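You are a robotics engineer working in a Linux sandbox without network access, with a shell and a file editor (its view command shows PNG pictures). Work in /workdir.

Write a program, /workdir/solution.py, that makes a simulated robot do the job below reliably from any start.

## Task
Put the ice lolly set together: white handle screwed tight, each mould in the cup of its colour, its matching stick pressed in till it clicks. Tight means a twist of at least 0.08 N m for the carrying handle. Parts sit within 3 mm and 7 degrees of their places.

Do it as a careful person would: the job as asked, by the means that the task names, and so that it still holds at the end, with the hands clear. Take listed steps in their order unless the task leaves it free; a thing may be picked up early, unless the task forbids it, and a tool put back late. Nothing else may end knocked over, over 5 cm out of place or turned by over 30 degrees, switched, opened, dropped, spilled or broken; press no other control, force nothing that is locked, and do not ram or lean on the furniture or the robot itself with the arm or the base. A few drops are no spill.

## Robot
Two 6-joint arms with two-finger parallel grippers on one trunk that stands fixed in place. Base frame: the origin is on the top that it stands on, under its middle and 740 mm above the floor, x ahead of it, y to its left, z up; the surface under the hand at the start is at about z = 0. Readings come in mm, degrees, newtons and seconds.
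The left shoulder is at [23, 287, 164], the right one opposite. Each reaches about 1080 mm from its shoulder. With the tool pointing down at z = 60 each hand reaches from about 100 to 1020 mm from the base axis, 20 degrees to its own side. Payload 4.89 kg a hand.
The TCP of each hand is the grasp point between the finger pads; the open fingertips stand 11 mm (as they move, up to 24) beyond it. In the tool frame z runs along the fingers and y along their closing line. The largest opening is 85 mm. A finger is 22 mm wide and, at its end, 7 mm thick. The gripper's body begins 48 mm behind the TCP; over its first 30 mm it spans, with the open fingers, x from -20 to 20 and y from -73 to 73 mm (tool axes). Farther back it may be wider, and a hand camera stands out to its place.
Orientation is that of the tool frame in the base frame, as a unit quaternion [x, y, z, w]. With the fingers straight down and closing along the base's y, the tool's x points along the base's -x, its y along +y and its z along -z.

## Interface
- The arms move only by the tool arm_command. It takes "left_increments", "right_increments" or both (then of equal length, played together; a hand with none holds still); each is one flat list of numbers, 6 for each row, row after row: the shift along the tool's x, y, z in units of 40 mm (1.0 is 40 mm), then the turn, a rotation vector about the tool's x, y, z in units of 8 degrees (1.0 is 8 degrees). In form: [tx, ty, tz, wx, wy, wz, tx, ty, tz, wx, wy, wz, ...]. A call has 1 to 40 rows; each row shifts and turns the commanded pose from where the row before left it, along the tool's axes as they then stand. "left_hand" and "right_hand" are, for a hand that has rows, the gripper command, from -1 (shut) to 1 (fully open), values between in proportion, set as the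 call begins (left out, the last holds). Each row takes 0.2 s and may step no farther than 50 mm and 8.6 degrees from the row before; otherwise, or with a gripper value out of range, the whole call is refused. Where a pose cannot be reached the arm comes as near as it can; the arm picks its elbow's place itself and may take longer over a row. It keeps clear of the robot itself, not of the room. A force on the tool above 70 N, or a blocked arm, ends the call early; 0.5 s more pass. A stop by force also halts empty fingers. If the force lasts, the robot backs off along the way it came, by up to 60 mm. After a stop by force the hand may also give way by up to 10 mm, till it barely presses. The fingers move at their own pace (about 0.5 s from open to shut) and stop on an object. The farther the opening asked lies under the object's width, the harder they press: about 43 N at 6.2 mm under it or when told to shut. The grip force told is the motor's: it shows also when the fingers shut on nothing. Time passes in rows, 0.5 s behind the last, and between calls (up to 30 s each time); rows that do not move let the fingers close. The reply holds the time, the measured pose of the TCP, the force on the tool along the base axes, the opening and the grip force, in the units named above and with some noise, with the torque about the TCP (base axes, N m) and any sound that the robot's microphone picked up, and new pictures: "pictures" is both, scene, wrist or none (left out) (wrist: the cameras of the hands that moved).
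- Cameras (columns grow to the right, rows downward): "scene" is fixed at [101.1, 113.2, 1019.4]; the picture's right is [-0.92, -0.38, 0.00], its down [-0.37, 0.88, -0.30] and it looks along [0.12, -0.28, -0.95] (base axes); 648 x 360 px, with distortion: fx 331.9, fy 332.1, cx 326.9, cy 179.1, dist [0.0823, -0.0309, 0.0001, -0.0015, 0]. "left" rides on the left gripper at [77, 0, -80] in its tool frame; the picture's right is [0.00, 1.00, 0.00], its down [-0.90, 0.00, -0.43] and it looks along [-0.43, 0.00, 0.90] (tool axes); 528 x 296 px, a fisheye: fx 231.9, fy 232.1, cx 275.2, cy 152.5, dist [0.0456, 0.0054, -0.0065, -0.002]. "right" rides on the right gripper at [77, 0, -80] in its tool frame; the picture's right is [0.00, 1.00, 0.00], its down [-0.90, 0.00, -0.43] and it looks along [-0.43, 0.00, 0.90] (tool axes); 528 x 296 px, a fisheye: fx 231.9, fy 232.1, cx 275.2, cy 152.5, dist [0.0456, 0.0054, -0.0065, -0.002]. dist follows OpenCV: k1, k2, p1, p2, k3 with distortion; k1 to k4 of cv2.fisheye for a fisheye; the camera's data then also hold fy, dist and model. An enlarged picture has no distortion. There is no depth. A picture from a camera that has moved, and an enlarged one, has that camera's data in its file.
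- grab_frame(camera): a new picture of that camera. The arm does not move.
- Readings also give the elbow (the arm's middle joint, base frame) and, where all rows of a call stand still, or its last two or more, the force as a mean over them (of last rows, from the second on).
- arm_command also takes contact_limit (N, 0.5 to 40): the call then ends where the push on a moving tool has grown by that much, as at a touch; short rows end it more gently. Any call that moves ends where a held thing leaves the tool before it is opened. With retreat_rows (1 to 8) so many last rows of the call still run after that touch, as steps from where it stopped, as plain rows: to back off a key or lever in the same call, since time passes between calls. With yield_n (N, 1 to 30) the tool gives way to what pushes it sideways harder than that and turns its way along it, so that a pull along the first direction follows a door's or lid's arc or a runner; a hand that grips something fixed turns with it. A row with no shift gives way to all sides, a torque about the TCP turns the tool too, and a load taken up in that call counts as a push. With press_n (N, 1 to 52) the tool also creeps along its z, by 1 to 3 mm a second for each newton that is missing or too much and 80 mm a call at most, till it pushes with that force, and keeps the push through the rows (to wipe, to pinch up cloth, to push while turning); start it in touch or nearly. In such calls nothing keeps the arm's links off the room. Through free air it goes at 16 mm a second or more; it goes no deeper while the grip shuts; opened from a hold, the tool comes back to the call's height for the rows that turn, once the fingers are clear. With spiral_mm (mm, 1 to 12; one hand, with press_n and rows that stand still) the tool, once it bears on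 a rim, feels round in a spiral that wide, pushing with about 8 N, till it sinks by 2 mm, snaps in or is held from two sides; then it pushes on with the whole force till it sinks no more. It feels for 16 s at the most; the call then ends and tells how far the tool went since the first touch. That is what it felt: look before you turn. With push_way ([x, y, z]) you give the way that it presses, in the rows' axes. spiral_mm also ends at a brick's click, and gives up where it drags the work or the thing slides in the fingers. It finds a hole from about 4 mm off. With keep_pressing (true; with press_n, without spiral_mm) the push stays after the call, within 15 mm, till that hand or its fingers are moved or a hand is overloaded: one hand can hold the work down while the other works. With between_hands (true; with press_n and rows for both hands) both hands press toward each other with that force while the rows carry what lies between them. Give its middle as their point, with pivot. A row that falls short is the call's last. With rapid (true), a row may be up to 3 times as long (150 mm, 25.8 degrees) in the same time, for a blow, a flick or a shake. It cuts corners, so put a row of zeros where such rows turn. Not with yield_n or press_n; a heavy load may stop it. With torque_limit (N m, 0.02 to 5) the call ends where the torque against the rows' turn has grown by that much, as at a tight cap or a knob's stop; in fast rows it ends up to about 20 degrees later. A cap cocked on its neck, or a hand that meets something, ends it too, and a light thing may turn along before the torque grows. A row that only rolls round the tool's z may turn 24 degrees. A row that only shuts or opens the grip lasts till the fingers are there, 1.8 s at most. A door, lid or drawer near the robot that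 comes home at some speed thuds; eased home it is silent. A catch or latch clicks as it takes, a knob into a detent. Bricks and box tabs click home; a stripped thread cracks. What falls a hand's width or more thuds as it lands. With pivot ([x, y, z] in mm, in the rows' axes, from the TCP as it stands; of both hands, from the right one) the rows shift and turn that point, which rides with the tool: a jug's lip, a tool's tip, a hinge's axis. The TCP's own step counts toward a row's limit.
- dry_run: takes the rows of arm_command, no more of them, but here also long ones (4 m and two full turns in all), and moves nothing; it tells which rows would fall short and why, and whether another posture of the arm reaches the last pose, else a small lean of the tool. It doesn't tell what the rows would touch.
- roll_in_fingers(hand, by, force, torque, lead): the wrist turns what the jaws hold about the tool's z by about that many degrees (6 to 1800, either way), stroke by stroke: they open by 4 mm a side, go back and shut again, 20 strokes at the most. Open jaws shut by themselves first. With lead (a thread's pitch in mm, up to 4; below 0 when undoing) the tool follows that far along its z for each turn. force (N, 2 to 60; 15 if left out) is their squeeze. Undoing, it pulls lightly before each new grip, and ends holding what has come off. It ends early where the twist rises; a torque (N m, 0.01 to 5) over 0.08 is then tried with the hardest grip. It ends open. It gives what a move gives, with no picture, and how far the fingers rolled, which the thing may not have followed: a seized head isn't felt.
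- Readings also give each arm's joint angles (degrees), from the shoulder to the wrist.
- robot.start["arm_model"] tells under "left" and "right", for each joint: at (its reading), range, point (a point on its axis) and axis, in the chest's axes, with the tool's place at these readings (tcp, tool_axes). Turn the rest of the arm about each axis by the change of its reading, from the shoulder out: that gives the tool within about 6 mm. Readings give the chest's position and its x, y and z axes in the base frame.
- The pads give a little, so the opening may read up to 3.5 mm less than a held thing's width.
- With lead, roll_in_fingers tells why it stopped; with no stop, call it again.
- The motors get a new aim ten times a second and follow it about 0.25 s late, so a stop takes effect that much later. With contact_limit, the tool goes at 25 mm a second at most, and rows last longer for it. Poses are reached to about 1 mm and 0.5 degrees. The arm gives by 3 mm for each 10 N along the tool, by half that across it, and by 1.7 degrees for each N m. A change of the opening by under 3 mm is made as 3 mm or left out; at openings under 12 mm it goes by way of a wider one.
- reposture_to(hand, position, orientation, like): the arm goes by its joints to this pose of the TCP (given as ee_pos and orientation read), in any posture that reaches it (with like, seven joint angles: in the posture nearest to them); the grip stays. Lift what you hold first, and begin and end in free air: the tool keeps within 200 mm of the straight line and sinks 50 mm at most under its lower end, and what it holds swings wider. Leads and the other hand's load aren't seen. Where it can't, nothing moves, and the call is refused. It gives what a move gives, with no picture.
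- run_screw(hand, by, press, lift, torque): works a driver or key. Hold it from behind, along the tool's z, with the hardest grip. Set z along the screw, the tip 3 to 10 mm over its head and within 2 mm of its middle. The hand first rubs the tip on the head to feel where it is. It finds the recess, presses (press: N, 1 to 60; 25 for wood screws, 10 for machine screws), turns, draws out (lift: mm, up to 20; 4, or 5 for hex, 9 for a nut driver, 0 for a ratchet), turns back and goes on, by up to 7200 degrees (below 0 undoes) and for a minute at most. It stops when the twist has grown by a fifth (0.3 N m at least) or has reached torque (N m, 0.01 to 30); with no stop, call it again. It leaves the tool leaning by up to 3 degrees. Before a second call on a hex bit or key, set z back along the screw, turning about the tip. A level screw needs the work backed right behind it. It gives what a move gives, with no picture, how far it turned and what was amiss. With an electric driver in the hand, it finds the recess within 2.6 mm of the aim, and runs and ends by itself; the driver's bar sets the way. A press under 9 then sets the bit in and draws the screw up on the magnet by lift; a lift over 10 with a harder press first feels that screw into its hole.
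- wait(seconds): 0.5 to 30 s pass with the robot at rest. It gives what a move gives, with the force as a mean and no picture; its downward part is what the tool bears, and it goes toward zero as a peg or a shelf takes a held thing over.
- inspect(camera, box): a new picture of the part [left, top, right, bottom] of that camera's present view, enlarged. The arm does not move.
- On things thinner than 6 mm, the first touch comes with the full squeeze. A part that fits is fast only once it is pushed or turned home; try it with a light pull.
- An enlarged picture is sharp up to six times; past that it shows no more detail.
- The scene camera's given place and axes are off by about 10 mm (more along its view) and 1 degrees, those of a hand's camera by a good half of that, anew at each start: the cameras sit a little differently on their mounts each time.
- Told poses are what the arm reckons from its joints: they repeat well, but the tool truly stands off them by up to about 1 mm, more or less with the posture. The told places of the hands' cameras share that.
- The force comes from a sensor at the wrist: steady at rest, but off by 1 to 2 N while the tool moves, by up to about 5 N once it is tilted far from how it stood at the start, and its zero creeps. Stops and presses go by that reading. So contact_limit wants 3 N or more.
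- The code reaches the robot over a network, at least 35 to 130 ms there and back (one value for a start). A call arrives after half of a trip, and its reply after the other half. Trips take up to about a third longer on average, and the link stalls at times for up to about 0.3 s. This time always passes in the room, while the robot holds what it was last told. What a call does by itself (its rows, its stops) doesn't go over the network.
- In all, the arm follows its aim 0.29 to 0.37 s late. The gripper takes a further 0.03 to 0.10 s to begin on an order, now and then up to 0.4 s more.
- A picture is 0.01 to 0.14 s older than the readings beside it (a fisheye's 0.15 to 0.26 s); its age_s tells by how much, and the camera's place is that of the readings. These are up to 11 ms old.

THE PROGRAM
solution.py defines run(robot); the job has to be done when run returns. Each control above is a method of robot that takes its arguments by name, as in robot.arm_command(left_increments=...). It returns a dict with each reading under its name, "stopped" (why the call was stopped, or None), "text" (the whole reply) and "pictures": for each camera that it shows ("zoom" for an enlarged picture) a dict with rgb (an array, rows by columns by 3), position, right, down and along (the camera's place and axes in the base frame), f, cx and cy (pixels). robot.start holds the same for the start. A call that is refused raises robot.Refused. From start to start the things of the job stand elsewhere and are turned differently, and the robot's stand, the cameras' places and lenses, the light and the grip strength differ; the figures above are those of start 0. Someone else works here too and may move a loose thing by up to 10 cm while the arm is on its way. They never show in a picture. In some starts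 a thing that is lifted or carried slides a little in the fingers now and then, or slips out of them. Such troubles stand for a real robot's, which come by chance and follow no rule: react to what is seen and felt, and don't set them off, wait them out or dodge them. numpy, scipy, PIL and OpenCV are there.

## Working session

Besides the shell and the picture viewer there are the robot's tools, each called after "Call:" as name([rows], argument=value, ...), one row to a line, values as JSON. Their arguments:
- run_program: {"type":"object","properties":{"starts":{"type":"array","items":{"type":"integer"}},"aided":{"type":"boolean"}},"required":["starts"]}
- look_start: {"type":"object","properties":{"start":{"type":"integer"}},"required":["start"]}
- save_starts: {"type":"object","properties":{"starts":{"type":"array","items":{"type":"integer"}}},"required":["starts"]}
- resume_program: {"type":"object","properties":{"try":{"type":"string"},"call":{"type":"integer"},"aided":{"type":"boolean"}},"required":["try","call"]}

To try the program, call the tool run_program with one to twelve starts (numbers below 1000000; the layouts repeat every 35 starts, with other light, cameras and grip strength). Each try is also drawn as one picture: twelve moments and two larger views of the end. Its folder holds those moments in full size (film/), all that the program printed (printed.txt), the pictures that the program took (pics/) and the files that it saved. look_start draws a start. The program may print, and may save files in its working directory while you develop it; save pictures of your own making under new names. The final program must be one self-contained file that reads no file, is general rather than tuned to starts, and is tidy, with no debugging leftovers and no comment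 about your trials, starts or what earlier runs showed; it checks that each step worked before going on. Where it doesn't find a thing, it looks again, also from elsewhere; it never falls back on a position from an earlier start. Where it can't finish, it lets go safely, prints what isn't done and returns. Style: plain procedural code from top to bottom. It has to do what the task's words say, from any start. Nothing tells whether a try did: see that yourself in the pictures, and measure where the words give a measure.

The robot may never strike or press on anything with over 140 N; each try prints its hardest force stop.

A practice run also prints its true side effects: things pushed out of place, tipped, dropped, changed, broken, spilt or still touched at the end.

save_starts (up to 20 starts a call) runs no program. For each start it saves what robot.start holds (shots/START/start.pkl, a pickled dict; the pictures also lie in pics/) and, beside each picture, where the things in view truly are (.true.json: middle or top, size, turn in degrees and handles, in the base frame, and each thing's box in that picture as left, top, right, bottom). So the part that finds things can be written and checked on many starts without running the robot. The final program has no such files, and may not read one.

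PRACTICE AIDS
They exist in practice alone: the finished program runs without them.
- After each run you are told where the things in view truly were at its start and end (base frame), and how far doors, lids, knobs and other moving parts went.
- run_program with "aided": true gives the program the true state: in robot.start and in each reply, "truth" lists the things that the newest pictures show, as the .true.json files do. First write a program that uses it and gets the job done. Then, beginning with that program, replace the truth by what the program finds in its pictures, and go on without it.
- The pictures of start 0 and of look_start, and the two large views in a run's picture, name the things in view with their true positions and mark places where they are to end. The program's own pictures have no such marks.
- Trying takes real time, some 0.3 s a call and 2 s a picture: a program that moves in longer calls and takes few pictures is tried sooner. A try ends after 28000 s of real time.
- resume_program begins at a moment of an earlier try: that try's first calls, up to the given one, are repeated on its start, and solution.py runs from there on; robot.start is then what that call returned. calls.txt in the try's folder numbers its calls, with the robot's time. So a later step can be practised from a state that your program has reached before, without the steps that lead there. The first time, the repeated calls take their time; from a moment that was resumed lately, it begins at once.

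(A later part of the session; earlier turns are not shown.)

Call:
run_program(starts=[198,199,200,201,202,203,204,205,206,207,208,209], aided=true)

```text
start 198: the program ran to its end; ended at 853 s after 433 calls; force stops 0; side effects: none; picture: runs/022_start198/film.png
truly, at the start (base frame, mm): lolly stand middle [218.0, -44.0, 19.0], turned 29.0 degrees; yellow lolly mould middle [373.0, 283.0, 41.0], turned 84.0 degrees; green lolly mould middle [148.0, 137.0, 41.0], turned 163.0 degrees; orange lolly mould middle [483.0, 227.0, 41.0], turned 179.0 degrees; pink lolly mould middle [373.0, 95.0, 41.0], turned -93.0 degrees; blue lolly mould middle [258.0, 183.0, 41.0], turned 169.0 degrees; purple lolly mould middle [362.0, 166.0, 41.0], turned -158.0 degrees; carrying handle middle [465.0, 63.0, 15.0], turned 155.0 degrees; yellow lolly stick middle [382.0, -214.0, 57.0], turned -90.0 degrees; green lolly stick middle [466.0, -324.0, 24.0], turned -66.0 degrees; orange lolly stick middle [439.0, -51.0, 24.0], turned 97.0 degrees; pink lolly stick middle [467.0, -129.0, 24.0], turned 80.0 degrees; purple lolly stick middle [365.0, -358.0, 24.0], turned 82.0 degrees; leaflet middle [609.0, -35.0, 133.0], turned -90.0 degrees; stick holder middle [310.0, -250.0, 31.0], turned -90.0 degrees
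truly, at the end (base frame, mm): lolly stand middle [217.0, -44.0, 19.0], turned 29.0 degrees; yellow lolly mould middle [270.0, -14.0, 49.0], turned 135.0 degrees; green lolly mould middle [218.0, 16.0, 49.0], turned -37.0 degrees; orange lolly mould middle [167.0, -13.0, 49.0], turned 5.0 degrees; pink lolly mould middle [165.0, -73.0, 49.0], turned -176.0 degrees; blue lolly mould middle [216.0, -104.0, 49.0], turned 132.0 degrees; purple lolly mould middle [269.0, -75.0, 49.0], turned -139.0 degrees; carrying handle middle [217.0, -44.0, 86.0], turned 45.0 degrees; yellow lolly stick middle [270.0, -14.0, 85.0], turned 19.0 degrees; green lolly stick middle [218.0, 16.0, 85.0], turned -152.0 degrees; orange lolly stick middle [167.0, -13.0, 85.0], turned -151.0 degrees; pink lolly stick middle [165.0, -73.0, 85.0], turned -151.0 degrees; blue lolly stick middle [216.0, -104.0, 85.0], turned -151.0 degrees; purple lolly stick middle [269.0, -75.0, 85.0], turned 29.0 degrees; stick holder middle [310.0, -250.0, 31.0], turned -90.0 degrees; small lemon half middle [350.0, 360.0, 18.0], turned -90.0 degrees
The set is put together.
calls 433 t 852.9 real 1704

start 199: the program ran to its end; ended at 995 s after 482 calls; force stops 0; side effects: none; picture: runs/022_start199/film.png
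truly, at the start (base frame, mm): lolly stand middle [269.0, -39.0, 19.0], turned -3.0 degrees; yellow lolly mould middle [378.0, 229.0, 41.0], turned 139.0 degrees; green lolly mould middle [202.0, 290.0, 41.0], turned -145.0 degrees; orange lolly mould middle [54.0, 109.0, 41.0], turned -25.0 degrees; pink lolly mould middle [194.0, 106.0, 41.0], turned -66.0 degrees; blue lolly mould middle [345.0, 109.0, 41.0], turned 109.0 degrees; purple lolly mould middle [208.0, 218.0, 41.0], turned 150.0 degrees; carrying handle middle [472.0, 29.0, 16.0], turned -114.0 degrees; yellow lolly stick middle [129.0, -92.0, 24.0], turned -82.0 degrees; green lolly stick middle [131.0, -297.0, 24.0], turned 164.0 degrees; orange lolly stick middle [122.0, -7.0, 24.0], turned -176.0 degrees; pink lolly stick middle [459.0, -54.0, 23.0], turned 7.0 degrees; blue lolly stick middle [267.0, -364.0, 24.0], turned 153.0 degrees; purple lolly stick middle [481.0, -115.0, 23.0], turned 79.0 degrees; leaflet middle [613.0, 0.0, 133.0], turned -88.0 degrees; stick holder middle [309.0, -235.0, 31.0], turned -95.0 degrees
truly, at the end (base frame, mm): lolly stand middle [270.0, -38.0, 19.0], turned -5.0 degrees; yellow lolly mould middle [331.0, -43.0, 49.0], turned 133.0 degrees; green lolly mould middle [305.0, 11.0, 49.0], turned -51.0 degrees; orange lolly mould middle [245.0, 17.0, 49.0], turned 109.0 degrees; pink lolly mould middle [211.0, -34.0, 49.0], turned 145.0 degrees; blue lolly mould middle [236.0, -88.0, 49.0], turned 19.0 degrees; purple lolly mould middle [295.0, -93.0, 49.0], turned 80.0 degrees; carrying handle middle [270.0, -38.0, 86.0], turned 24.0 degrees; yellow lolly stick middle [331.0, -43.0, 85.0], turned 175.0 degrees; green lolly stick middle [305.0, 11.0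, 85.0], turned -5.0 degrees; orange lolly stick middle [245.0, 17.0, 85.0], turned 175.0 degrees; pink lolly stick middle [211.0, -34.0, 85.0], turned -5.0 degrees; blue lolly stick middle [236.0, -88.0, 85.0], turned -4.0 degrees; purple lolly stick middle [295.0, -93.0, 85.0], turned 175.0 degrees; stick holder middle [309.0, -235.0, 31.0], turned -95.0 degrees; small lemon half middle [350.0, 360.0, 18.0], turned -90.0 degrees
green stick: the left hand did not get the green stick
The set is put together.
calls 482 t 995.1 real 2031

start 200: the program ran to its end; ended at 880 s after 445 calls; force stops 0; side effects: none; picture: runs/022_start200/film.png
truly, at the start (base frame, mm): lolly stand middle [250.0, 15.0, 19.0], turned -90.0 degrees; yellow lolly mould middle [241.0, 271.0, 41.0], turned 95.0 degrees; green lolly mould middle [222.0, 360.0, 41.0], turned 122.0 degrees; orange lolly mould middle [404.0, 228.0, 41.0], turned 70.0 degrees; pink lolly mould middle [91.0, 58.0, 41.0], turned -165.0 degrees; blue lolly mould middle [85.0, 201.0, 41.0], turned -75.0 degrees; purple lolly mould middle [377.0, 150.0, 41.0], turned -146.0 degrees; carrying handle middle [391.0, 9.0, 16.0], turned 70.0 degrees; yellow lolly stick middle [146.0, -297.0, 24.0], turned -174.0 degrees; green lolly stick middle [249.0, -265.0, 24.0], turned 62.0 degrees; orange lolly stick middle [236.0, 160.0, 24.0], turned 65.0 degrees; pink lolly stick middle [414.0, -91.0, 23.0], turned 61.0 degrees; blue lolly stick middle [247.0, -207.0, 57.0], turned -93.0 degrees; purple lolly stick middle [360.0, -283.0, 24.0], turned 53.0 degrees; leaflet middle [559.0, 28.0, 133.0], turned -93.0 degrees
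truly, at the end (base frame, mm): lolly stand middle [250.0, 15.0, 19.0], turned -89.0 degrees; yellow lolly mould middle [252.0, -46.0, 49.0], turned -72.0 degrees; green lolly mould middle [304.0, -15.0, 49.0], turned 150.0 degrees; orange lolly mould middle [302.0, 45.0, 49.0], turned 40.0 degrees; pink lolly mould middle [249.0, 74.0, 49.0], turned -44.0 degrees; blue lolly mould middle [197.0, 43.0, 49.0], turned 71.0 degrees; purple lolly mould middle [199.0, -17.0, 49.0], turned 14.0 degrees; carrying handle middle [250.0, 15.0, 86.0], turned -161.0 degrees; yellow lolly stick middle [252.0, -46.0, 85.0], turned 91.0 degrees; green lolly stick middle [304.0, -15.0, 85.0], turned 91.0 degrees; orange lolly stick middle [302.0, 45.0, 85.0], turned 91.0 degrees; pink lolly stick middle [249.0, 74.0, 85.0], turned -89.0 degrees; blue lolly stick middle [197.0, 43.0, 85.0], turned 81.0 degrees; purple lolly stick middle [199.0, -17.0, 85.0], turned -88.0 degrees; small lemon half middle [300.0, 410.0, 18.0], turned -90.0 degrees; stick holder middle [249.0, -171.0, 31.0], turned -93.0 degrees
The set is put together.
calls 445 t 880.4 real 1866

start 201: the program ran to its end; ended at 865 s after 440 calls; force stops 0; side effects: none; picture: runs/022_start201/film.png
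truly, at the start (base frame, mm): lolly stand middle [312.0, -49.0, 19.0], turned -86.0 degrees; yellow lolly mould middle [442.0, 15.0, 41.0], turned 174.0 degrees; green lolly mould middle [310.0, 112.0, 41.0], turned -124.0 degrees; orange lolly mould middle [283.0, 279.0, 41.0], turned -86.0 degrees; pink lolly mould middle [145.0, 173.0, 41.0], turned -81.0 degrees; blue lolly mould middle [510.0, 251.0, 41.0], turned 130.0 degrees; purple lolly mould middle [446.0, 99.0, 41.0], turned 152.0 degrees; carrying handle middle [317.0, 171.0, 16.0], turned -1.0 degrees; yellow lolly stick middle [487.0, -319.0, 23.0], turned 137.0 degrees; green lolly stick middle [130.0, -225.0, 24.0], turned 144.0 degrees; orange lolly stick middle [158.0, 61.0, 24.0], turned 79.0 degrees; pink lolly stick middle [220.0, -331.0, 24.0], turned 117.0 degrees; blue lolly stick middle [354.0, -389.0, 23.0], turned -83.0 degrees; purple lolly stick middle [136.0, -126.0, 24.0], turned 174.0 degrees; leaflet middle [599.0, -26.0, 133.0], turned -91.0 degrees; stick holder middle [344.0, -259.0, 31.0], turned -102.0 degrees
truly, at the end (base frame, mm): lolly stand middle [310.0, -49.0, 19.0], turned -88.0 degrees; yellow lolly mould middle [312.0, -109.0, 49.0], turned 65.0 degrees; green lolly mould middle [362.0, -78.0, 49.0], turned -9.0 degrees; orange lolly mould middle [361.0, -17.0, 49.0], turned 56.0 degrees; pink lolly mould middle [308.0, 11.0, 49.0], turned 164.0 degrees; blue lolly mould middle [256.0, -21.0, 49.0], turned 36.0 degrees; purple lolly mould middle [259.0, -82.0, 49.0], turned 125.0 degrees; carrying handle middle [310.0, -49.0, 86.0], turned 104.0 degrees; yellow lolly stick middle [312.0, -109.0, 85.0], turned 92.0 degrees; green lolly stick middle [362.0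, -78.0, 85.0], turned 92.0 degrees; orange lolly stick middle [361.0, -17.0, 85.0], turned 92.0 degrees; pink lolly stick middle [308.0, 11.0, 85.0], turned -88.0 degrees; blue lolly stick middle [256.0, -21.0, 85.0], turned -88.0 degrees; purple lolly stick middle [259.0, -82.0, 85.0], turned -88.0 degrees; stick holder middle [344.0, -259.0, 31.0], turned -102.0 degrees; small lemon half middle [350.0, 360.0, 18.0], turned -90.0 degrees
The set is put together.
calls 440 t 865.4 real 1745

start 202: the program ran to its end; ended at 796 s after 430 calls; force stops 0; side effects: none; picture: runs/022_start202/film.png
truly, at the start (base frame, mm): lolly stand middle [300.0, 15.0, 19.0], turned -90.0 degrees; yellow lolly mould middle [170.0, 185.0, 41.0], turned 25.0 degrees; green lolly mould middle [362.0, 240.0, 41.0], turned 4.0 degrees; orange lolly mould middle [199.0, 299.0, 41.0], turned 120.0 degrees; pink lolly mould middle [264.0, 183.0, 41.0], turned -67.0 degrees; blue lolly mould middle [1.0, 175.0, 41.0], turned 12.0 degrees; purple lolly mould middle [153.0, -49.0, 41.0], turned 45.0 degrees; carrying handle middle [476.0, 204.0, 16.0], turned -88.0 degrees; yellow lolly stick middle [453.0, -92.0, 24.0], turned -94.0 degrees; green lolly stick middle [477.0, -235.0, 24.0], turned -90.0 degrees; orange lolly stick middle [428.0, 34.0, 24.0], turned 97.0 degrees; pink lolly stick middle [398.0, -257.0, 57.0], turned -88.0 degrees; blue lolly stick middle [143.0, -172.0, 24.0], turned 37.0 degrees; purple lolly stick middle [404.0, -348.0, 24.0], turned -63.0 degrees; leaflet middle [609.0, 15.0, 133.0], turned -90.0 degrees; stick holder middle [325.0, -224.0, 31.0], turned -88.0 degrees
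truly, at the end (base frame, mm): lolly stand middle [300.0, 14.0, 19.0], turned -90.0 degrees; yellow lolly mould middle [301.0, -45.0, 49.0], turned -147.0 degrees; green lolly mould middle [353.0, -15.0, 49.0], turned -110.0 degrees; orange lolly mould middle [352.0, 44.0, 49.0], turned 81.0 degrees; pink lolly mould middle [299.0, 74.0, 49.0], turned -42.0 degrees; blue lolly mould middle [247.0, 45.0, 49.0], turned 137.0 degrees; purple lolly mould middle [248.0, -16.0, 49.0], turned -143.0 degrees; carrying handle middle [300.0, 14.0, 86.0], turned -59.0 degrees; yellow lolly stick middle [301.0, -45.0, 85.0], turned 90.0 degrees; green lolly stick middle [353.0, -15.0, 85.0], turned 90.0 degrees; orange lolly stick middle [352.0, 44.0, 85.0], turned 91.0 degrees; pink lolly stick middle [299.0, 74.0, 85.0], turned -89.0 degrees; blue lolly stick middle [247.0, 45.0, 85.0], turned -90.0 degrees; purple lolly stick middle [248.0, -16.0, 85.0], turned 91.0 degrees; stick holder middle [325.0, -224.0, 31.0], turned -88.0 degrees; small lemon half middle [350.0, 410.0, 18.0], turned -90.0 degrees
The set is put together.
calls 430 t 796.4 real 1660

start 203: the program ran to its end; ended at 817 s after 445 calls; force stops 0; side effects: none; picture: runs/022_start203/film.png
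truly, at the start (base frame, mm): lolly stand middle [300.0, -35.0, 19.0], turned -90.0 degrees; yellow lolly mould middle [176.0, 227.0, 41.0], turned -6.0 degrees; green lolly mould middle [454.0, 122.0, 41.0], turned 148.0 degrees; orange lolly mould middle [461.0, 242.0, 41.0], turned 165.0 degrees; pink lolly mould middle [306.0, 109.0, 41.0], turned 165.0 degrees; blue lolly mould middle [202.0, 149.0, 41.0], turned -116.0 degrees; purple lolly mould middle [388.0, 122.0, 41.0], turned 17.0 degrees; carrying handle middle [263.0, 288.0, 16.0], turned -65.0 degrees; yellow lolly stick middle [463.0, -293.0, 24.0], turned 137.0 degrees; green lolly stick middle [165.0, -123.0, 24.0], turned -46.0 degrees; orange lolly stick middle [445.0, -105.0, 24.0], turned 9.0 degrees; pink lolly stick middle [465.0, -195.0, 23.0], turned -127.0 degrees; blue lolly stick middle [307.0, -357.0, 24.0], turned 158.0 degrees; purple lolly stick middle [167.0, -185.0, 24.0], turned 17.0 degrees; leaflet middle [613.0, -10.0, 133.0], turned -91.0 degrees; stick holder middle [310.0, -250.0, 31.0], turned -90.0 degrees
truly, at the end (base frame, mm): lolly stand middle [299.0, -36.0, 19.0], turned -88.0 degrees; yellow lolly mould middle [301.0, -96.0, 49.0], turned 150.0 degrees; green lolly mould middle [352.0, -65.0, 49.0], turned -2.0 degrees; orange lolly mould middle [350.0, -5.0, 49.0], turned 82.0 degrees; pink lolly mould middle [296.0, 23.0, 49.0], turned 173.0 degrees; blue lolly mould middle [245.0, -9.0, 49.0], turned -50.0 degrees; purple lolly mould middle [248.0, -68.0, 49.0], turned 109.0 degrees; carrying handle middle [299.0, -36.0, 86.0], turned -56.0 degrees; yellow lolly stick middle [301.0, -96.0, 85.0], turned 92.0 degrees; green lolly stick middle [352.0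, -65.0, 85.0], turned 93.0 degrees; orange lolly stick middle [350.0, -5.0, 85.0], turned 92.0 degrees; pink lolly stick middle [296.0, 23.0, 85.0], turned -88.0 degrees; blue lolly stick middle [245.0, -9.0, 85.0], turned -88.0 degrees; purple lolly stick middle [248.0, -68.0, 85.0], turned -88.0 degrees; stick holder middle [310.0, -250.0, 31.0], turned -90.0 degrees; small lemon half middle [350.0, 360.0, 18.0], turned -90.0 degrees
The set is put together.
calls 445 t 817.2 real 1678

start 204: the program ran to its end; ended at 793 s after 431 calls; force stops 0; side effects: none; picture: runs/022_start204/film.png
truly, at the start (base frame, mm): lolly stand middle [244.0, 5.0, 19.0], turned -48.0 degrees; yellow lolly mould middle [225.0, 256.0, 41.0], turned 92.0 degrees; green lolly mould middle [250.0, 383.0, 41.0], turned 171.0 degrees; orange lolly mould middle [77.0, 101.0, 41.0], turned 34.0 degrees; pink lolly mould middle [403.0, 232.0, 41.0], turned 124.0 degrees; blue lolly mould middle [439.0, 117.0, 41.0], turned 109.0 degrees; purple lolly mould middle [298.0, 217.0, 41.0], turned 134.0 degrees; carrying handle middle [451.0, -61.0, 15.0], turned 39.0 degrees; yellow lolly stick middle [254.0, -313.0, 24.0], turned 71.0 degrees; green lolly stick middle [238.0, -236.0, 57.0], turned -90.0 degrees; orange lolly stick middle [466.0, -238.0, 23.0], turned 130.0 degrees; pink lolly stick middle [399.0, 22.0, 23.0], turned 135.0 degrees; blue lolly stick middle [151.0, -226.0, 23.0], turned -149.0 degrees; purple lolly stick middle [404.0, -310.0, 24.0], turned 128.0 degrees; leaflet middle [609.0, 15.0, 133.0], turned -90.0 degrees
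truly, at the end (base frame, mm): lolly stand middle [245.0, 1.0, 19.0], turned -48.0 degrees; yellow lolly mould middle [285.0, -43.0, 49.0], turned 148.0 degrees; green lolly mould middle [304.0, 14.0, 49.0], turned -61.0 degrees; orange lolly mould middle [263.0, 59.0, 49.0], turned -59.0 degrees; pink lolly mould middle [205.0, 45.0, 49.0], turned 40.0 degrees; blue lolly mould middle [186.0, -12.0, 49.0], turned 86.0 degrees; purple lolly mould middle [226.0, -56.0, 49.0], turned 165.0 degrees; carrying handle middle [245.0, 1.0, 86.0], turned -55.0 degrees; yellow lolly stick middle [285.0, -43.0, 85.0], turned -48.0 degrees; green lolly stick middle [304.0, 14.0, 85.0], turned 133.0 degrees; orange lolly stick middle [263.0, 59.0, 85.0], turned 133.0 degrees; pink lolly stick middle [205.0, 45.0, 85.0], turned 132.0 degrees; blue lolly stick middle [186.0, -12.0, 85.0], turned 132.0 degrees; purple lolly stick middle [226.0, -56.0, 85.0], turned -48.0 degrees; stick holder middle [310.0, -200.0, 31.0], turned -90.0 degrees; small lemon half middle [350.0, 410.0, 18.0], turned -90.0 degrees
The set is put together.
calls 431 t 792.5 real 1666

start 205: the program ran to its end; ended at 903 s after 445 calls; force stops 0; side effects: none; picture: runs/022_start205/film.png
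truly, at the start (base frame, mm): lolly stand middle [307.0, -43.0, 19.0], turned 86.0 degrees; yellow lolly mould middle [411.0, 92.0, 41.0], turned 95.0 degrees; green lolly mould middle [161.0, 205.0, 41.0], turned 135.0 degrees; orange lolly mould middle [289.0, 118.0, 41.0], turned 61.0 degrees; pink lolly mould middle [466.0, -10.0, 41.0], turned 76.0 degrees; blue lolly mould middle [470.0, 73.0, 41.0], turned -82.0 degrees; purple lolly mould middle [106.0, -68.0, 41.0], turned 138.0 degrees; carrying handle middle [357.0, 245.0, 16.0], turned -54.0 degrees; yellow lolly stick middle [485.0, -310.0, 24.0], turned -2.0 degrees; green lolly stick middle [147.0, -220.0, 24.0], turned -5.0 degrees; orange lolly stick middle [383.0, -342.0, 23.0], turned 81.0 degrees; pink lolly stick middle [457.0, -108.0, 23.0], turned -50.0 degrees; blue lolly stick middle [463.0, -203.0, 24.0], turned 82.0 degrees; purple lolly stick middle [174.0, 53.0, 24.0], turned 95.0 degrees; leaflet middle [618.0, -29.0, 133.0], turned -90.0 degrees; stick holder middle [310.0, -239.0, 31.0], turned -92.0 degrees
truly, at the end (base frame, mm): lolly stand middle [307.0, -43.0, 19.0], turned 84.0 degrees; yellow lolly mould middle [313.0, 17.0, 49.0], turned 160.0 degrees; green lolly mould middle [258.0, -8.0, 49.0], turned -126.0 degrees; orange lolly mould middle [252.0, -68.0, 49.0], turned -135.0 degrees; pink lolly mould middle [302.0, -103.0, 49.0], turned 35.0 degrees; blue lolly mould middle [357.0, -78.0, 49.0], turned -167.0 degrees; purple lolly mould middle [362.0, -18.0, 49.0], turned 165.0 degrees; carrying handle middle [307.0, -43.0, 86.0], turned 54.0 degrees; yellow lolly stick middle [313.0, 17.0, 85.0], turned -96.0 degrees; green lolly stick middle [258.0, -8.0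, 85.0], turned -95.0 degrees; orange lolly stick middle [252.0, -68.0, 85.0], turned 85.0 degrees; pink lolly stick middle [302.0, -103.0, 85.0], turned 85.0 degrees; blue lolly stick middle [357.0, -78.0, 85.0], turned -95.0 degrees; purple lolly stick middle [362.0, -18.0, 85.0], turned -95.0 degrees; stick holder middle [310.0, -239.0, 31.0], turned -92.0 degrees; small lemon half middle [350.0, 360.0, 18.0], turned -90.0 degrees
The set is put together.
calls 445 t 902.8 real 1822

start 206: the program ran to its end; ended at 1701 s after 630 calls; force stops 0; side effects: il stick purple is still touched; picture: runs/022_start206/film.png
truly, at the start (base frame, mm): lolly stand middle [300.0, -35.0, 19.0], turned -90.0 degrees; yellow lolly mould middle [184.0, 217.0, 41.0], turned -79.0 degrees; green lolly mould middle [209.0, 127.0, 41.0], turned -89.0 degrees; orange lolly mould middle [380.0, 96.0, 41.0], turned -56.0 degrees; pink lolly mould middle [249.0, 314.0, 41.0], turned -65.0 degrees; blue lolly mould middle [324.0, 224.0, 41.0], turned -40.0 degrees; purple lolly mould middle [301.0, 142.0, 41.0], turned -93.0 degrees; carrying handle middle [132.0, -27.0, 16.0], turned 133.0 degrees; yellow lolly stick middle [265.0, -367.0, 24.0], turned -173.0 degrees; green lolly stick middle [474.0, -87.0, 24.0], turned -37.0 degrees; orange lolly stick middle [452.0, -174.0, 24.0], turned -91.0 degrees; pink lolly stick middle [155.0, -175.0, 24.0], turned -83.0 degrees; blue lolly stick middle [147.0, -306.0, 24.0], turned -147.0 degrees; purple lolly stick middle [452.0, -241.0, 24.0], turned 128.0 degrees; leaflet middle [610.0, -27.0, 133.0], turned -90.0 degrees; stick holder middle [310.0, -241.0, 31.0], turned -90.0 degrees
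truly, at the end (base frame, mm): lolly stand middle [300.0, -35.0, 19.0], turned -90.0 degrees; yellow lolly mould middle [300.0, -95.0, 49.0], turned 149.0 degrees; green lolly mould middle [352.0, -65.0, 49.0], turned -123.0 degrees; orange lolly mould middle [352.0, -5.0, 49.0], turned -42.0 degrees; pink lolly mould middle [301.0, 25.0, 49.0], turned -30.0 degrees; blue lolly mould middle [248.0, -5.0, 49.0], turned 72.0 degrees; purple lolly mould middle [247.0, -65.0, 49.0], turned 82.0 degrees; carrying handle middle [273.0, -312.0, 16.0], turned 107.0 degrees; yellow lolly stick middle [300.0, -95.0, 85.0], turned 90.0 degrees; green lolly stick middle [352.0, -65.0, 85.0], turned 90.0 degrees; orange lolly stick middle [352.0, -5.0, 85.0], turned 90.0 degrees; pink lolly stick middle [301.0, 25.0, 85.0], turned -90.0 degrees; blue lolly stick middle [380.0, 102.0, 23.0], turned 44.0 degrees; purple lolly stick middle [260.0, 160.0, 132.0], turned -115.0 degrees; small lemon half middle [350.0, 360.0, 18.0], turned -90.0 degrees; small cone middle [260.0, 410.0, 19.0], turned -90.0 degrees
white handle: the white handle has left the right hand
white handle: something is in the way of the white handle
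white handle: something is in the way of the white handle
white handle: no way to take hold of the white handle
white handle: the white handle is not where it was
white handle: something is in the way of the white handle
blue stick: the left hand did not arrive (stopped in row 8 (left hand): the held thing left the tool; the commanded pose is now the measured one)
CRASH TimeoutError('dev limit')
calls 630 t 1699.8 real 3579

start 207: the program ran to its end; ended at 817 s after 443 calls; force stops 0; side effects: none; picture: runs/022_start207/film.png
truly, at the start (base frame, mm): lolly stand middle [209.0, -9.0, 19.0], turned -14.0 degrees; green lolly mould middle [337.0, 238.0, 41.0], turned 127.0 degrees; orange lolly mould middle [245.0, 207.0, 41.0], turned 177.0 degrees; pink lolly mould middle [339.0, 332.0, 41.0], turned 112.0 degrees; blue lolly mould middle [184.0, 183.0, 41.0], turned -82.0 degrees; purple lolly mould middle [203.0, 353.0, 41.0], turned 48.0 degrees; carrying handle middle [398.0, 67.0, 16.0], turned -119.0 degrees; yellow lolly stick middle [382.0, -164.0, 57.0], turned -90.0 degrees; green lolly stick middle [464.0, -233.0, 23.0], turned 134.0 degrees; orange lolly stick middle [158.0, -238.0, 24.0], turned 3.0 degrees; pink lolly stick middle [271.0, -333.0, 24.0], turned -52.0 degrees; blue lolly stick middle [417.0, -25.0, 24.0], turned 78.0 degrees; purple lolly stick middle [366.0, -333.0, 24.0], turned -65.0 degrees; leaflet middle [609.0, 15.0, 133.0], turned -90.0 degrees; stick holder middle [310.0, -200.0, 31.0], turned -90.0 degrees; small lemon half middle [350.0, 410.0, 18.0], turned -90.0 degrees
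truly, at the end (base frame, mm): lolly stand middle [209.0, -9.0, 19.0], turned -13.0 degrees; yellow lolly mould middle [268.0, -23.0, 49.0], turned 152.0 degrees; green lolly mould middle [251.0, 34.0, 49.0], turned 168.0 degrees; orange lolly mould middle [192.0, 49.0, 49.0], turned -84.0 degrees; pink lolly mould middle [152.0, 5.0, 49.0], turned -105.0 degrees; blue lolly mould middle [168.0, -53.0, 49.0], turned 157.0 degrees; purple lolly mould middle [226.0, -67.0, 49.0], turned -10.0 degrees; carrying handle middle [209.0, -9.0, 86.0], turned 76.0 degrees; yellow lolly stick middle [268.0, -23.0, 85.0], turned -14.0 degrees; green lolly stick middle [251.0, 34.0, 85.0], turned 166.0 degrees; orange lolly stick middle [192.0, 49.0, 85.0], turned 166.0 degrees; pink lolly stick middle [152.0, 5.0, 85.0], turned -13.0 degrees; blue lolly stick middle [168.0, -53.0, 85.0], turned -14.0 degrees; purple lolly stick middle [226.0, -67.0, 85.0], turned -13.0 degrees; stick holder middle [310.0, -200.0, 31.0], turned -90.0 degrees; small lemon half middle [350.0, 410.0, 18.0], turned -90.0 degrees
The set is put together.
calls 443 t 816.6 real 1741

start 208: the program ran to its end; ended at 883 s after 441 calls; force stops 0; side effects: none; picture: runs/022_start208/film.png
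truly, at the start (base frame, mm): lolly stand middle [206.0, -101.0, 19.0], turned -166.0 degrees; yellow lolly mould middle [355.0, 109.0, 41.0], turned -93.0 degrees; green lolly mould middle [458.0, 24.0, 41.0], turned -110.0 degrees; orange lolly mould middle [413.0, 126.0, 41.0], turned 10.0 degrees; pink lolly mould middle [456.0, -55.0, 41.0], turned -100.0 degrees; blue lolly mould middle [391.0, 228.0, 41.0], turned -59.0 degrees; purple lolly mould middle [67.0, 82.0, 41.0], turned 48.0 degrees; carrying handle middle [430.0, -166.0, 16.0], turned -40.0 degrees; yellow lolly stick middle [451.0, -374.0, 24.0], turned 85.0 degrees; green lolly stick middle [124.0, -276.0, 24.0], turned 139.0 degrees; orange lolly stick middle [331.0, -409.0, 24.0], turned -17.0 degrees; pink lolly stick middle [240.0, -418.0, 23.0], turned 14.0 degrees; blue lolly stick middle [310.0, -336.0, 57.0], turned -90.0 degrees; purple lolly stick middle [371.0, -34.0, 23.0], turned -136.0 degrees; leaflet middle [609.0, -85.0, 133.0], turned -90.0 degrees; stick holder middle [310.0, -300.0, 31.0], turned -90.0 degrees
truly, at the end (base frame, mm): lolly stand middle [207.0, -101.0, 19.0], turned 176.0 degrees; yellow lolly mould middle [147.0, -97.0, 49.0], turned 104.0 degrees; green lolly mould middle [173.0, -152.0, 49.0], turned 16.0 degrees; orange lolly mould middle [233.0, -155.0, 49.0], turned 5.0 degrees; pink lolly mould middle [266.0, -106.0, 49.0], turned 149.0 degrees; blue lolly mould middle [240.0, -52.0, 49.0], turned 37.0 degrees; purple lolly mould middle [181.0, -48.0, 49.0], turned -115.0 degrees; carrying handle middle [207.0, -101.0, 86.0], turned 176.0 degrees; yellow lolly stick middle [147.0, -97.0, 85.0], turned -4.0 degrees; green lolly stick middle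 [173.0, -152.0, 85.0], turned 176.0 degrees; orange lolly stick middle [233.0, -155.0, 85.0], turned 176.0 degrees; pink lolly stick middle [266.0, -106.0, 85.0], turned 176.0 degrees; blue lolly stick middle [240.0, -52.0, 85.0], turned 176.0 degrees; purple lolly stick middle [181.0, -48.0, 85.0], turned -4.0 degrees; stick holder middle [310.0, -300.0, 31.0], turned -90.0 degrees; small lemon half middle [350.0, 310.0, 18.0], turned -90.0 degrees
The set is put together.
calls 441 t 883.3 real 1780

start 209: the program ran to its end; ended at 856 s after 444 calls; force stops 0; side effects: none; picture: runs/022_start209/film.png
truly, at the start (base frame, mm): lolly stand middle [286.0, -37.0, 19.0], turned 1.0 degrees; yellow lolly mould middle [446.0, 67.0, 41.0], turned -128.0 degrees; green lolly mould middle [125.0, 142.0, 41.0], turned 99.0 degrees; orange lolly mould middle [267.0, 272.0, 41.0], turned 86.0 degrees; pink lolly mould middle [519.0, 219.0, 41.0], turned -168.0 degrees; blue lolly mould middle [456.0, 155.0, 41.0], turned -71.0 degrees; purple lolly mould middle [183.0, 291.0, 41.0], turned -28.0 degrees; carrying handle middle [348.0, 141.0, 16.0], turned -130.0 degrees; yellow lolly stick middle [370.0, -368.0, 24.0], turned -141.0 degrees; green lolly stick middle [115.0, -258.0, 24.0], turned -142.0 degrees; orange lolly stick middle [456.0, -186.0, 24.0], turned -117.0 degrees; pink lolly stick middle [456.0, -60.0, 24.0], turned -64.0 degrees; blue lolly stick middle [467.0, -257.0, 24.0], turned -82.0 degrees; purple lolly stick middle [200.0, -393.0, 24.0], turned -100.0 degrees; leaflet middle [609.0, -35.0, 133.0], turned -90.0 degrees; stick holder middle [271.0, -239.0, 31.0], turned -92.0 degrees
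truly, at the end (base frame, mm): lolly stand middle [286.0, -38.0, 19.0], turned 2.0 degrees; yellow lolly mould middle [345.0, -36.0, 49.0], turned -112.0 degrees; green lolly mould middle [314.0, 15.0, 49.0], turned -128.0 degrees; orange lolly mould middle [253.0, 14.0, 49.0], turned -114.0 degrees; pink lolly mould middle [226.0, -40.0, 49.0], turned 54.0 degrees; blue lolly mould middle [257.0, -91.0, 49.0], turned -139.0 degrees; purple lolly mould middle [317.0, -89.0, 49.0], turned -40.0 degrees; carrying handle middle [286.0, -38.0, 86.0], turned -177.0 degrees; yellow lolly stick middle [345.0, -36.0, 85.0], turned -178.0 degrees; green lolly stick middle [314.0, 15.0, 85.0], turned -178.0 degrees; orange lolly stick middle [253.0, 14.0, 85.0], turned -178.0 degrees; pink lolly stick middle [226.0, -40.0, 85.0], turned 2.0 degrees; blue lolly stick middle [257.0, -91.0, 85.0], turned 2.0 degrees; purple lolly stick middle [317.0, -89.0, 85.0], turned 2.0 degrees; small lemon half middle [350.0, 360.0, 18.0], turned -90.0 degrees; stick holder middle [271.0, -239.0, 31.0], turned -92.0 degrees
The set is put together.
calls 444 t 856.2 real 1737
```

```bash
cd /workdir; python3 sm.py 022; cat lg.py
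```

```text
022_start198 576
    482 in hand True blue stick [-20.1, 1.1, 22.1] moved [-1.7, 1.1, -2.8] 6.5 support 0.82 err [-1.1, -1.3, 0.5] tilt 57.3/57.0
    574 The set is put together.
022_start199 643
    376 in hand True green stick [19.7, 0.8, 15.7] moved [-0.2, 0.8, 0.6] 6.8 support 0.86 err [0.3, 0.4, -0.5] tilt 29.8/30.0
    378 slide<hand_over<assemble joint 6 at its end (1 is at the shoulder
    381 green stick: the left hand did not get the green stick
    641 The set is put together.
022_start200 589
    38 search green stick None
    587 The set is put together.
022_start201 584
    582 The set is put together.
022_start202 573
    571 The set is put together.
022_start203 589
    587 The set is put together.
022_start204 574
    304 spiral l:[225.3, -53.9, 90.3]
    572 The set is put together.
022_start205 589
    587 The set is put together.
022_start206 909
    55 white handle: the white handle has left the right hand
    78 search white handle None
    106 search white handle None
    134 white handle: something is in the way of the white handle
    157 search white handle None
    198 white handle: something is in the way of the white handle
    221 search white handle None
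    251 search white handle None
    269 white handle: no way to take hold of the white handle
    291 search white handle None
    317 search white handle None
    343 white handle: the white handle is not where it was
    366 search white handle None
    407 white handle: something is in the way of the white handle
    430 search white handle None
    742 in hand True orange stick [2.8, 0.2, 46.1] moved [2.7, 0.3, 4.0] 0.8 support 0.80 err [1.0, -0.3, -0.6] tilt 0.9/0.0
    826 travel<aim<set_in STOP stopped in row 8 (left hand): the held thing left the tool; the commanded pose is now the measured one ['heard: thu
    827 blue stick: the left hand did not arrive (stopped in row 8 (left hand): the held thing left the tool; the commanded pose is now the measured one)
    855 search white handle None
    858 search white handle None
import sys,re
# lg.py run from to   (line numbers) compact view
L=open(f'/workdir/runs/{sys.argv[1]}/log.txt').read().split('\n')
if len(sys.argv)==2:
    for i,l in enumerate(L):
        if '=====' in l or 'PRINT' in l or 'Error' in l: print(i,l[:120])
else:
    for l in L[int(sys.argv[2]):int(sys.argv[3])]:
        if re.search(r'travel<|wide_view|close_view',l) and 'STOP' not in l and 'heard' not in l: continue
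        if '# search' in l and len(sys.argv)<5: continue
        l=re.sub(r"\{'(left|right)_increments': (\d+),? ?",r'{\2 ',l); l=l.replace("'",'').replace('<assemble','').replace('contact_limit','cl').replace('look_in_hand','lih')
        l=re.sub(r'STOP stopped in row (\d+) \(\w+ hand\): (.{0,28}).*?(\[.*)?$',lambda m:f"STOP{m[1]} {m[2]} "+' '.join(re.findall(r'heard[^\],]*',m[0])),l)
        l=re.sub(r'^(\d+) \d+ ',r'\1 ',l)
        if len(sys.argv)<6: l=re.sub(r' T\[[^\]]*\]','',l); l=re.sub(r' j6=\S+','',l)
        print(l[:260])Traceback (most recent call last):
  File "/workdir/sm.py", line 14, in <module>
    if 'False' in l or max(abs(float(x)) for x in m[1].split(','))>3.5 or float(m[2])>4 or float(m[3])<0.5: print('   ',i,l[5:150])
                                                  ~^^^
TypeError: 'NoneType' object is not subscriptable
```

View /workdir/runs/022_start206/film.png

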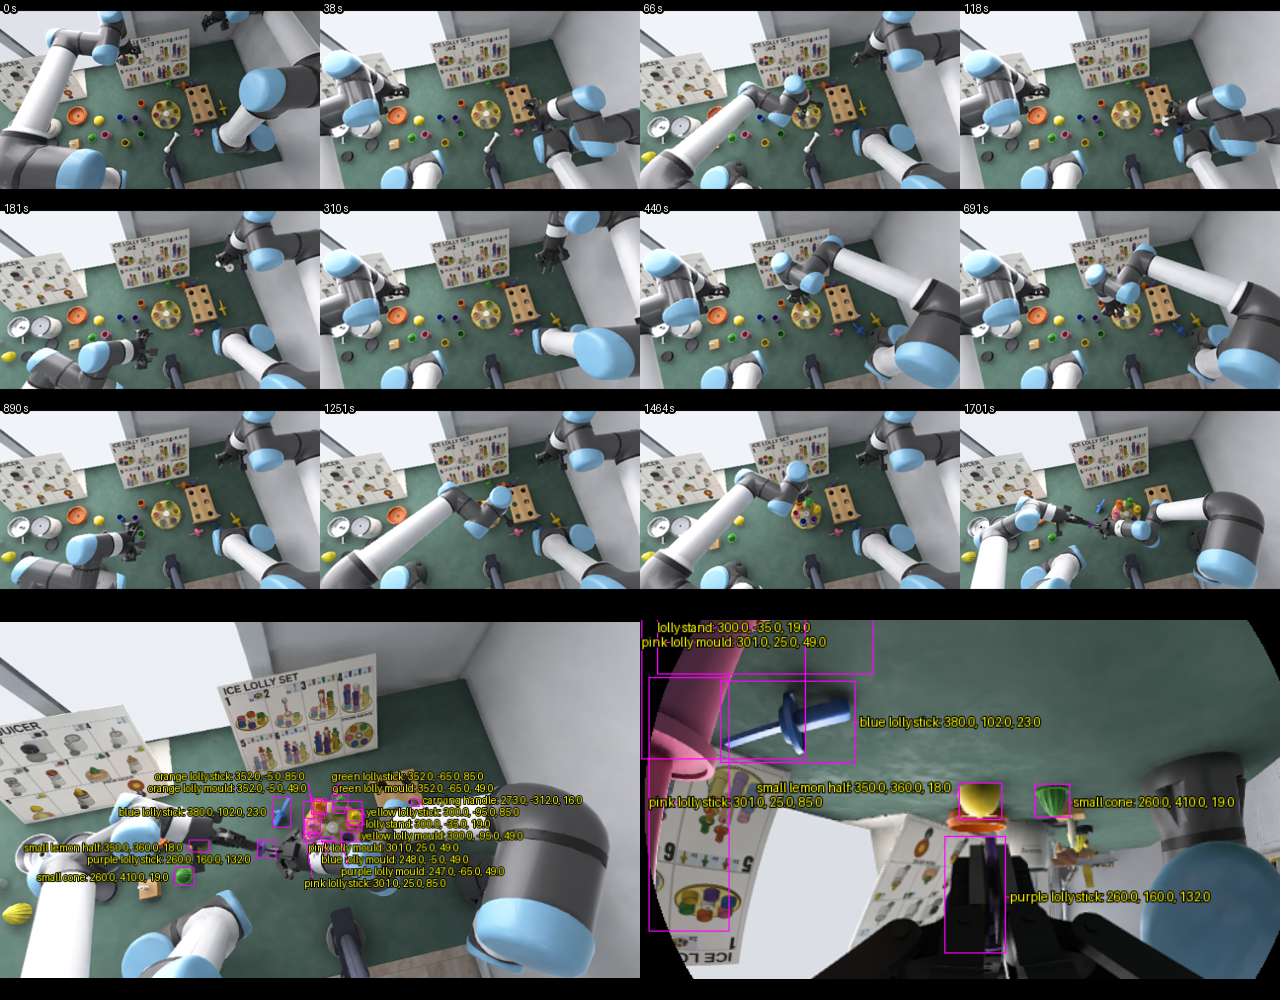

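```bash
cd /workdir && python3 lg.py 022_start206 38 145 s | grep -v 'search .* \(mould\|stick\)' | cut -c1-230
```

```text
   # =========== assemble white handle
31  in_reach<can_fetch<choose_grasp dry_run {27 }   [every row is in reach]
32 86.3 set_opening<pick_up  {3 right_hand: -0.25} r:[399.7, -318.9, 340.4] F[0.1, 0.1, -0.6] w32.3 g0.1  
34 93.0 slide<pick_up  {5 } r:[135.2, -30.3, 71.4] F[-0.9, 0.0, 0.3] w32.3 g0.0  
   # fit pick_up white handle moved [0.3, 0.6, 0.0] [-0.0, -0.1, -0.0] support 0.91 err [0.2, 0.6, 0.0] tilt 90.9/91.0
36 94.1 slide<pick_up  {1 } r:[136.2, -30.4, 71.4] F[-1.0, -0.4, -0.3] w32.3 g0.1  
37 96.8 slide<pick_up  {10 cl: 4} r:[134.9, -29.4, 30.6] F[-0.3, -0.7, 0.1] w32.3 g0.0  
38 98.3 set_opening<grip<pick_up  {3 right_hand: -1.0} r:[134.9, -29.4, 30.6] F[-0.5, -0.5, 0.7] w14.5 g35.3  
39 99.5 lift  {2 } r:[135.5, -30.0, 101.0] F[0.1, -0.8, -1.6] w14.5 g3.6  
   # PRINT white handle: the white handle has left the right hand
40 101.1 recover<_run_code wait {seconds: 1} l:[379.5, 339.8, 339.0] F[0.7, -0.4, -1.0] w85.1 g0.1 r:[135.4, -29.8, 100.7] F[-0.1, -0.2, -1.0] w14.5 g36.2  
41 102.9 slide<raise_hand<recover  {5 } r:[135.1, -29.2, 201.0] F[0.3, -0.4, -0.7] w14.5 g35.9  
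   # fit survey stand moved [-0.2, -0.2, -0.0] [0.0, -0.0, 0.1] support 0.74 err [-0.5, 0.3] yaw 0.2
   # fit survey stand moved [-0.5, -1.7, -0.0] [0.0, -0.0, -1.8] support 0.74 err [-0.5, 0.3] yaw 0.2
   # fit find_furniture holder moved [0.9, -0.4, -0.0] [0.0, -0.0, -0.2] support 0.86 err [-0.1, 0.6, -0.0] tilt 0.0/0.0
   # search white handle None
   # search white handle None
   # search white handle ([543.0, -228.0, 54.0], support 0.47, err [151.8, 92.7, -264.1] tilt 157.6/141.0)
   # =========== assemble white handle
90  in_reach<can_fetch<choose_grasp dry_run {21 }   [every row is in reach]
91 294.8 set_opening<pick_up  {3 right_hand: -0.25} r:[398.9, -320.2, 339.3] F[-0.7, -0.3, -0.5] w32.0 g0.1  [heard: thud]
93 298.8 slide<pick_up  {5 } r:[516.9, -238.2, 115.8] F[-1.5, -0.5, 1.5] w32.0 g0.1  
   # fit pick_up white handle moved [4.0, 0.4, -0.0] [1.3, 0.2, 3.1] support 0.38 err [273.8, 84.1, 37.9] tilt 157.6/91.0
95 299.8 slide<pick_up  {1 } r:[520.4, -236.7, 116.8] F[-0.7, -0.3, 2.4] w32.0 g0.1  
96 302.1 slide<pick_up  {10 cl: 4} r:[538.9, -232.9, 96.0] F[-0.3, -0.1, 1.2] w32.0 g0.2 STOP8 the force on the tool change 
97 303.4 slide<back_off<pick_up  {3 } r:[512.5, -238.5, 125.7] F[-0.8, -0.1, 1.6] w32.0 g0.1  
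   # PRINT white handle: something is in the way of the white handle
98 305.0 recover<_run_code wait {seconds: 1} l:[380.4, 339.6, 340.3] F[0.2, 0.2, -0.3] w85.1 g0.0 r:[512.7, -238.5, 125.7] F[-0.8, -0.3, 1.7] w32.0 g0.1  
99 306.5 slide<raise_hand<recover  {4 } r:[512.4, -238.3, 206.1] F[0.0, -0.7, 0.9] w32.0 g0.1  
```

```bash
cd /workdir && python3 lg.py 022_start206 145 440 s | grep -v 'search .* \(mould\|stick\)' | grep -v 'fit survey\|find_furn\|recover\|set_opening' | cut -c1-200
```

```text
   # search white handle None
   # search white handle ([546.0, -228.0, 55.0], support 0.50, err [272.8, 83.7, 38.9] tilt 155.5/91.0)
   # =========== assemble white handle
134  in_reach<can_fetch<choose_grasp dry_run {24 }   [every row is in reach]
137 446.0 slide<pick_up  {5 } r:[520.3, -238.6, 116.7] F[-0.9, -0.6, 2.5] w32.0 g0.1  
   # fit pick_up white handle moved [3.4, 0.7, -0.0] [1.1, 0.2, 2.5] support 0.36 err [276.3, 84.5, 38.9] tilt 155.5/91.0
139 447.1 slide<pick_up  {1 } r:[524.2, -237.0, 117.7] F[-0.6, -0.6, 2.1] w32.0 g0.1  
140 449.4 slide<pick_up  {10 cl: 4} r:[541.3, -233.0, 95.7] F[-0.4, -0.1, 1.7] w32.0 g0.0 STOP8 the force on the tool change 
141 450.7 slide<back_off<pick_up  {3 } r:[515.3, -238.5, 126.4] F[0.1, 0.3, 0.9] w32.0 g0.2  
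   # PRINT white handle: something is in the way of the white handle
   # search white handle None
   # search white handle None
   # search white handle ([124.0, 404.0, 45.0], support 0.47, err [-148.9, 715.6, 29.5] tilt 135.4/91.0)
   # =========== assemble white handle
   # PRINT white handle: no way to take hold of the white handle
   # search white handle None
   # search white handle None
   # search white handle ([274.0, -44.0, 60.0], support 0.47, err [1.4, 267.7, 44.3] tilt 142.5/91.0)
   # =========== assemble white handle
241  in_reach<can_fetch<choose_grasp dry_run {28 }   [every row is in reach]
244 849.5 slide<pick_up  {5 } r:[281.8, -42.2, 105.7] F[0.2, 0.3, 0.1] w32.0 g0.0  
   # fit pick_up white handle moved [-0.9, 3.3, 0.0] [3.0, 0.1, 3.9] support 0.32 err [0.6, 271.0, 44.3] tilt 142.5/91.0
   # PRINT white handle: the white handle is not where it was
   # search white handle None
   # search white handle ([549.0, -228.0, 54.0], support 0.51, err [275.9, 83.9, 38.2] tilt 154.9/91.0)
   # =========== assemble white handle
282  in_reach<can_fetch<choose_grasp dry_run {23 }   [every row is in reach]
285 993.6 slide<pick_up  {5 } r:[555.9, -242.5, 126.8] F[-1.1, -0.8, 0.3] w32.0 g0.0  
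   # fit pick_up white handle moved [2.4, 4.1, 0.0] [2.8, 0.6, 5.9] support 0.35 err [278.3, 88.0, 38.2] tilt 154.9/91.0
287 994.7 slide<pick_up  {1 } r:[556.6, -238.8, 127.9] F[-1.5, -1.4, 1.0] w32.0 g0.0  
288 997.1 slide<pick_up  {10 cl: 4} r:[559.1, -233.3, 100.1] F[-0.9, -1.2, -0.1] w32.0 g0.0 STOP9 the force on the tool change 
289 998.5 slide<back_off<pick_up  {3 } r:[556.3, -242.3, 139.4] F[-0.5, -0.8, 0.0] w32.0 g0.0  
   # PRINT white handle: something is in the way of the white handle
   # search white handle None
```

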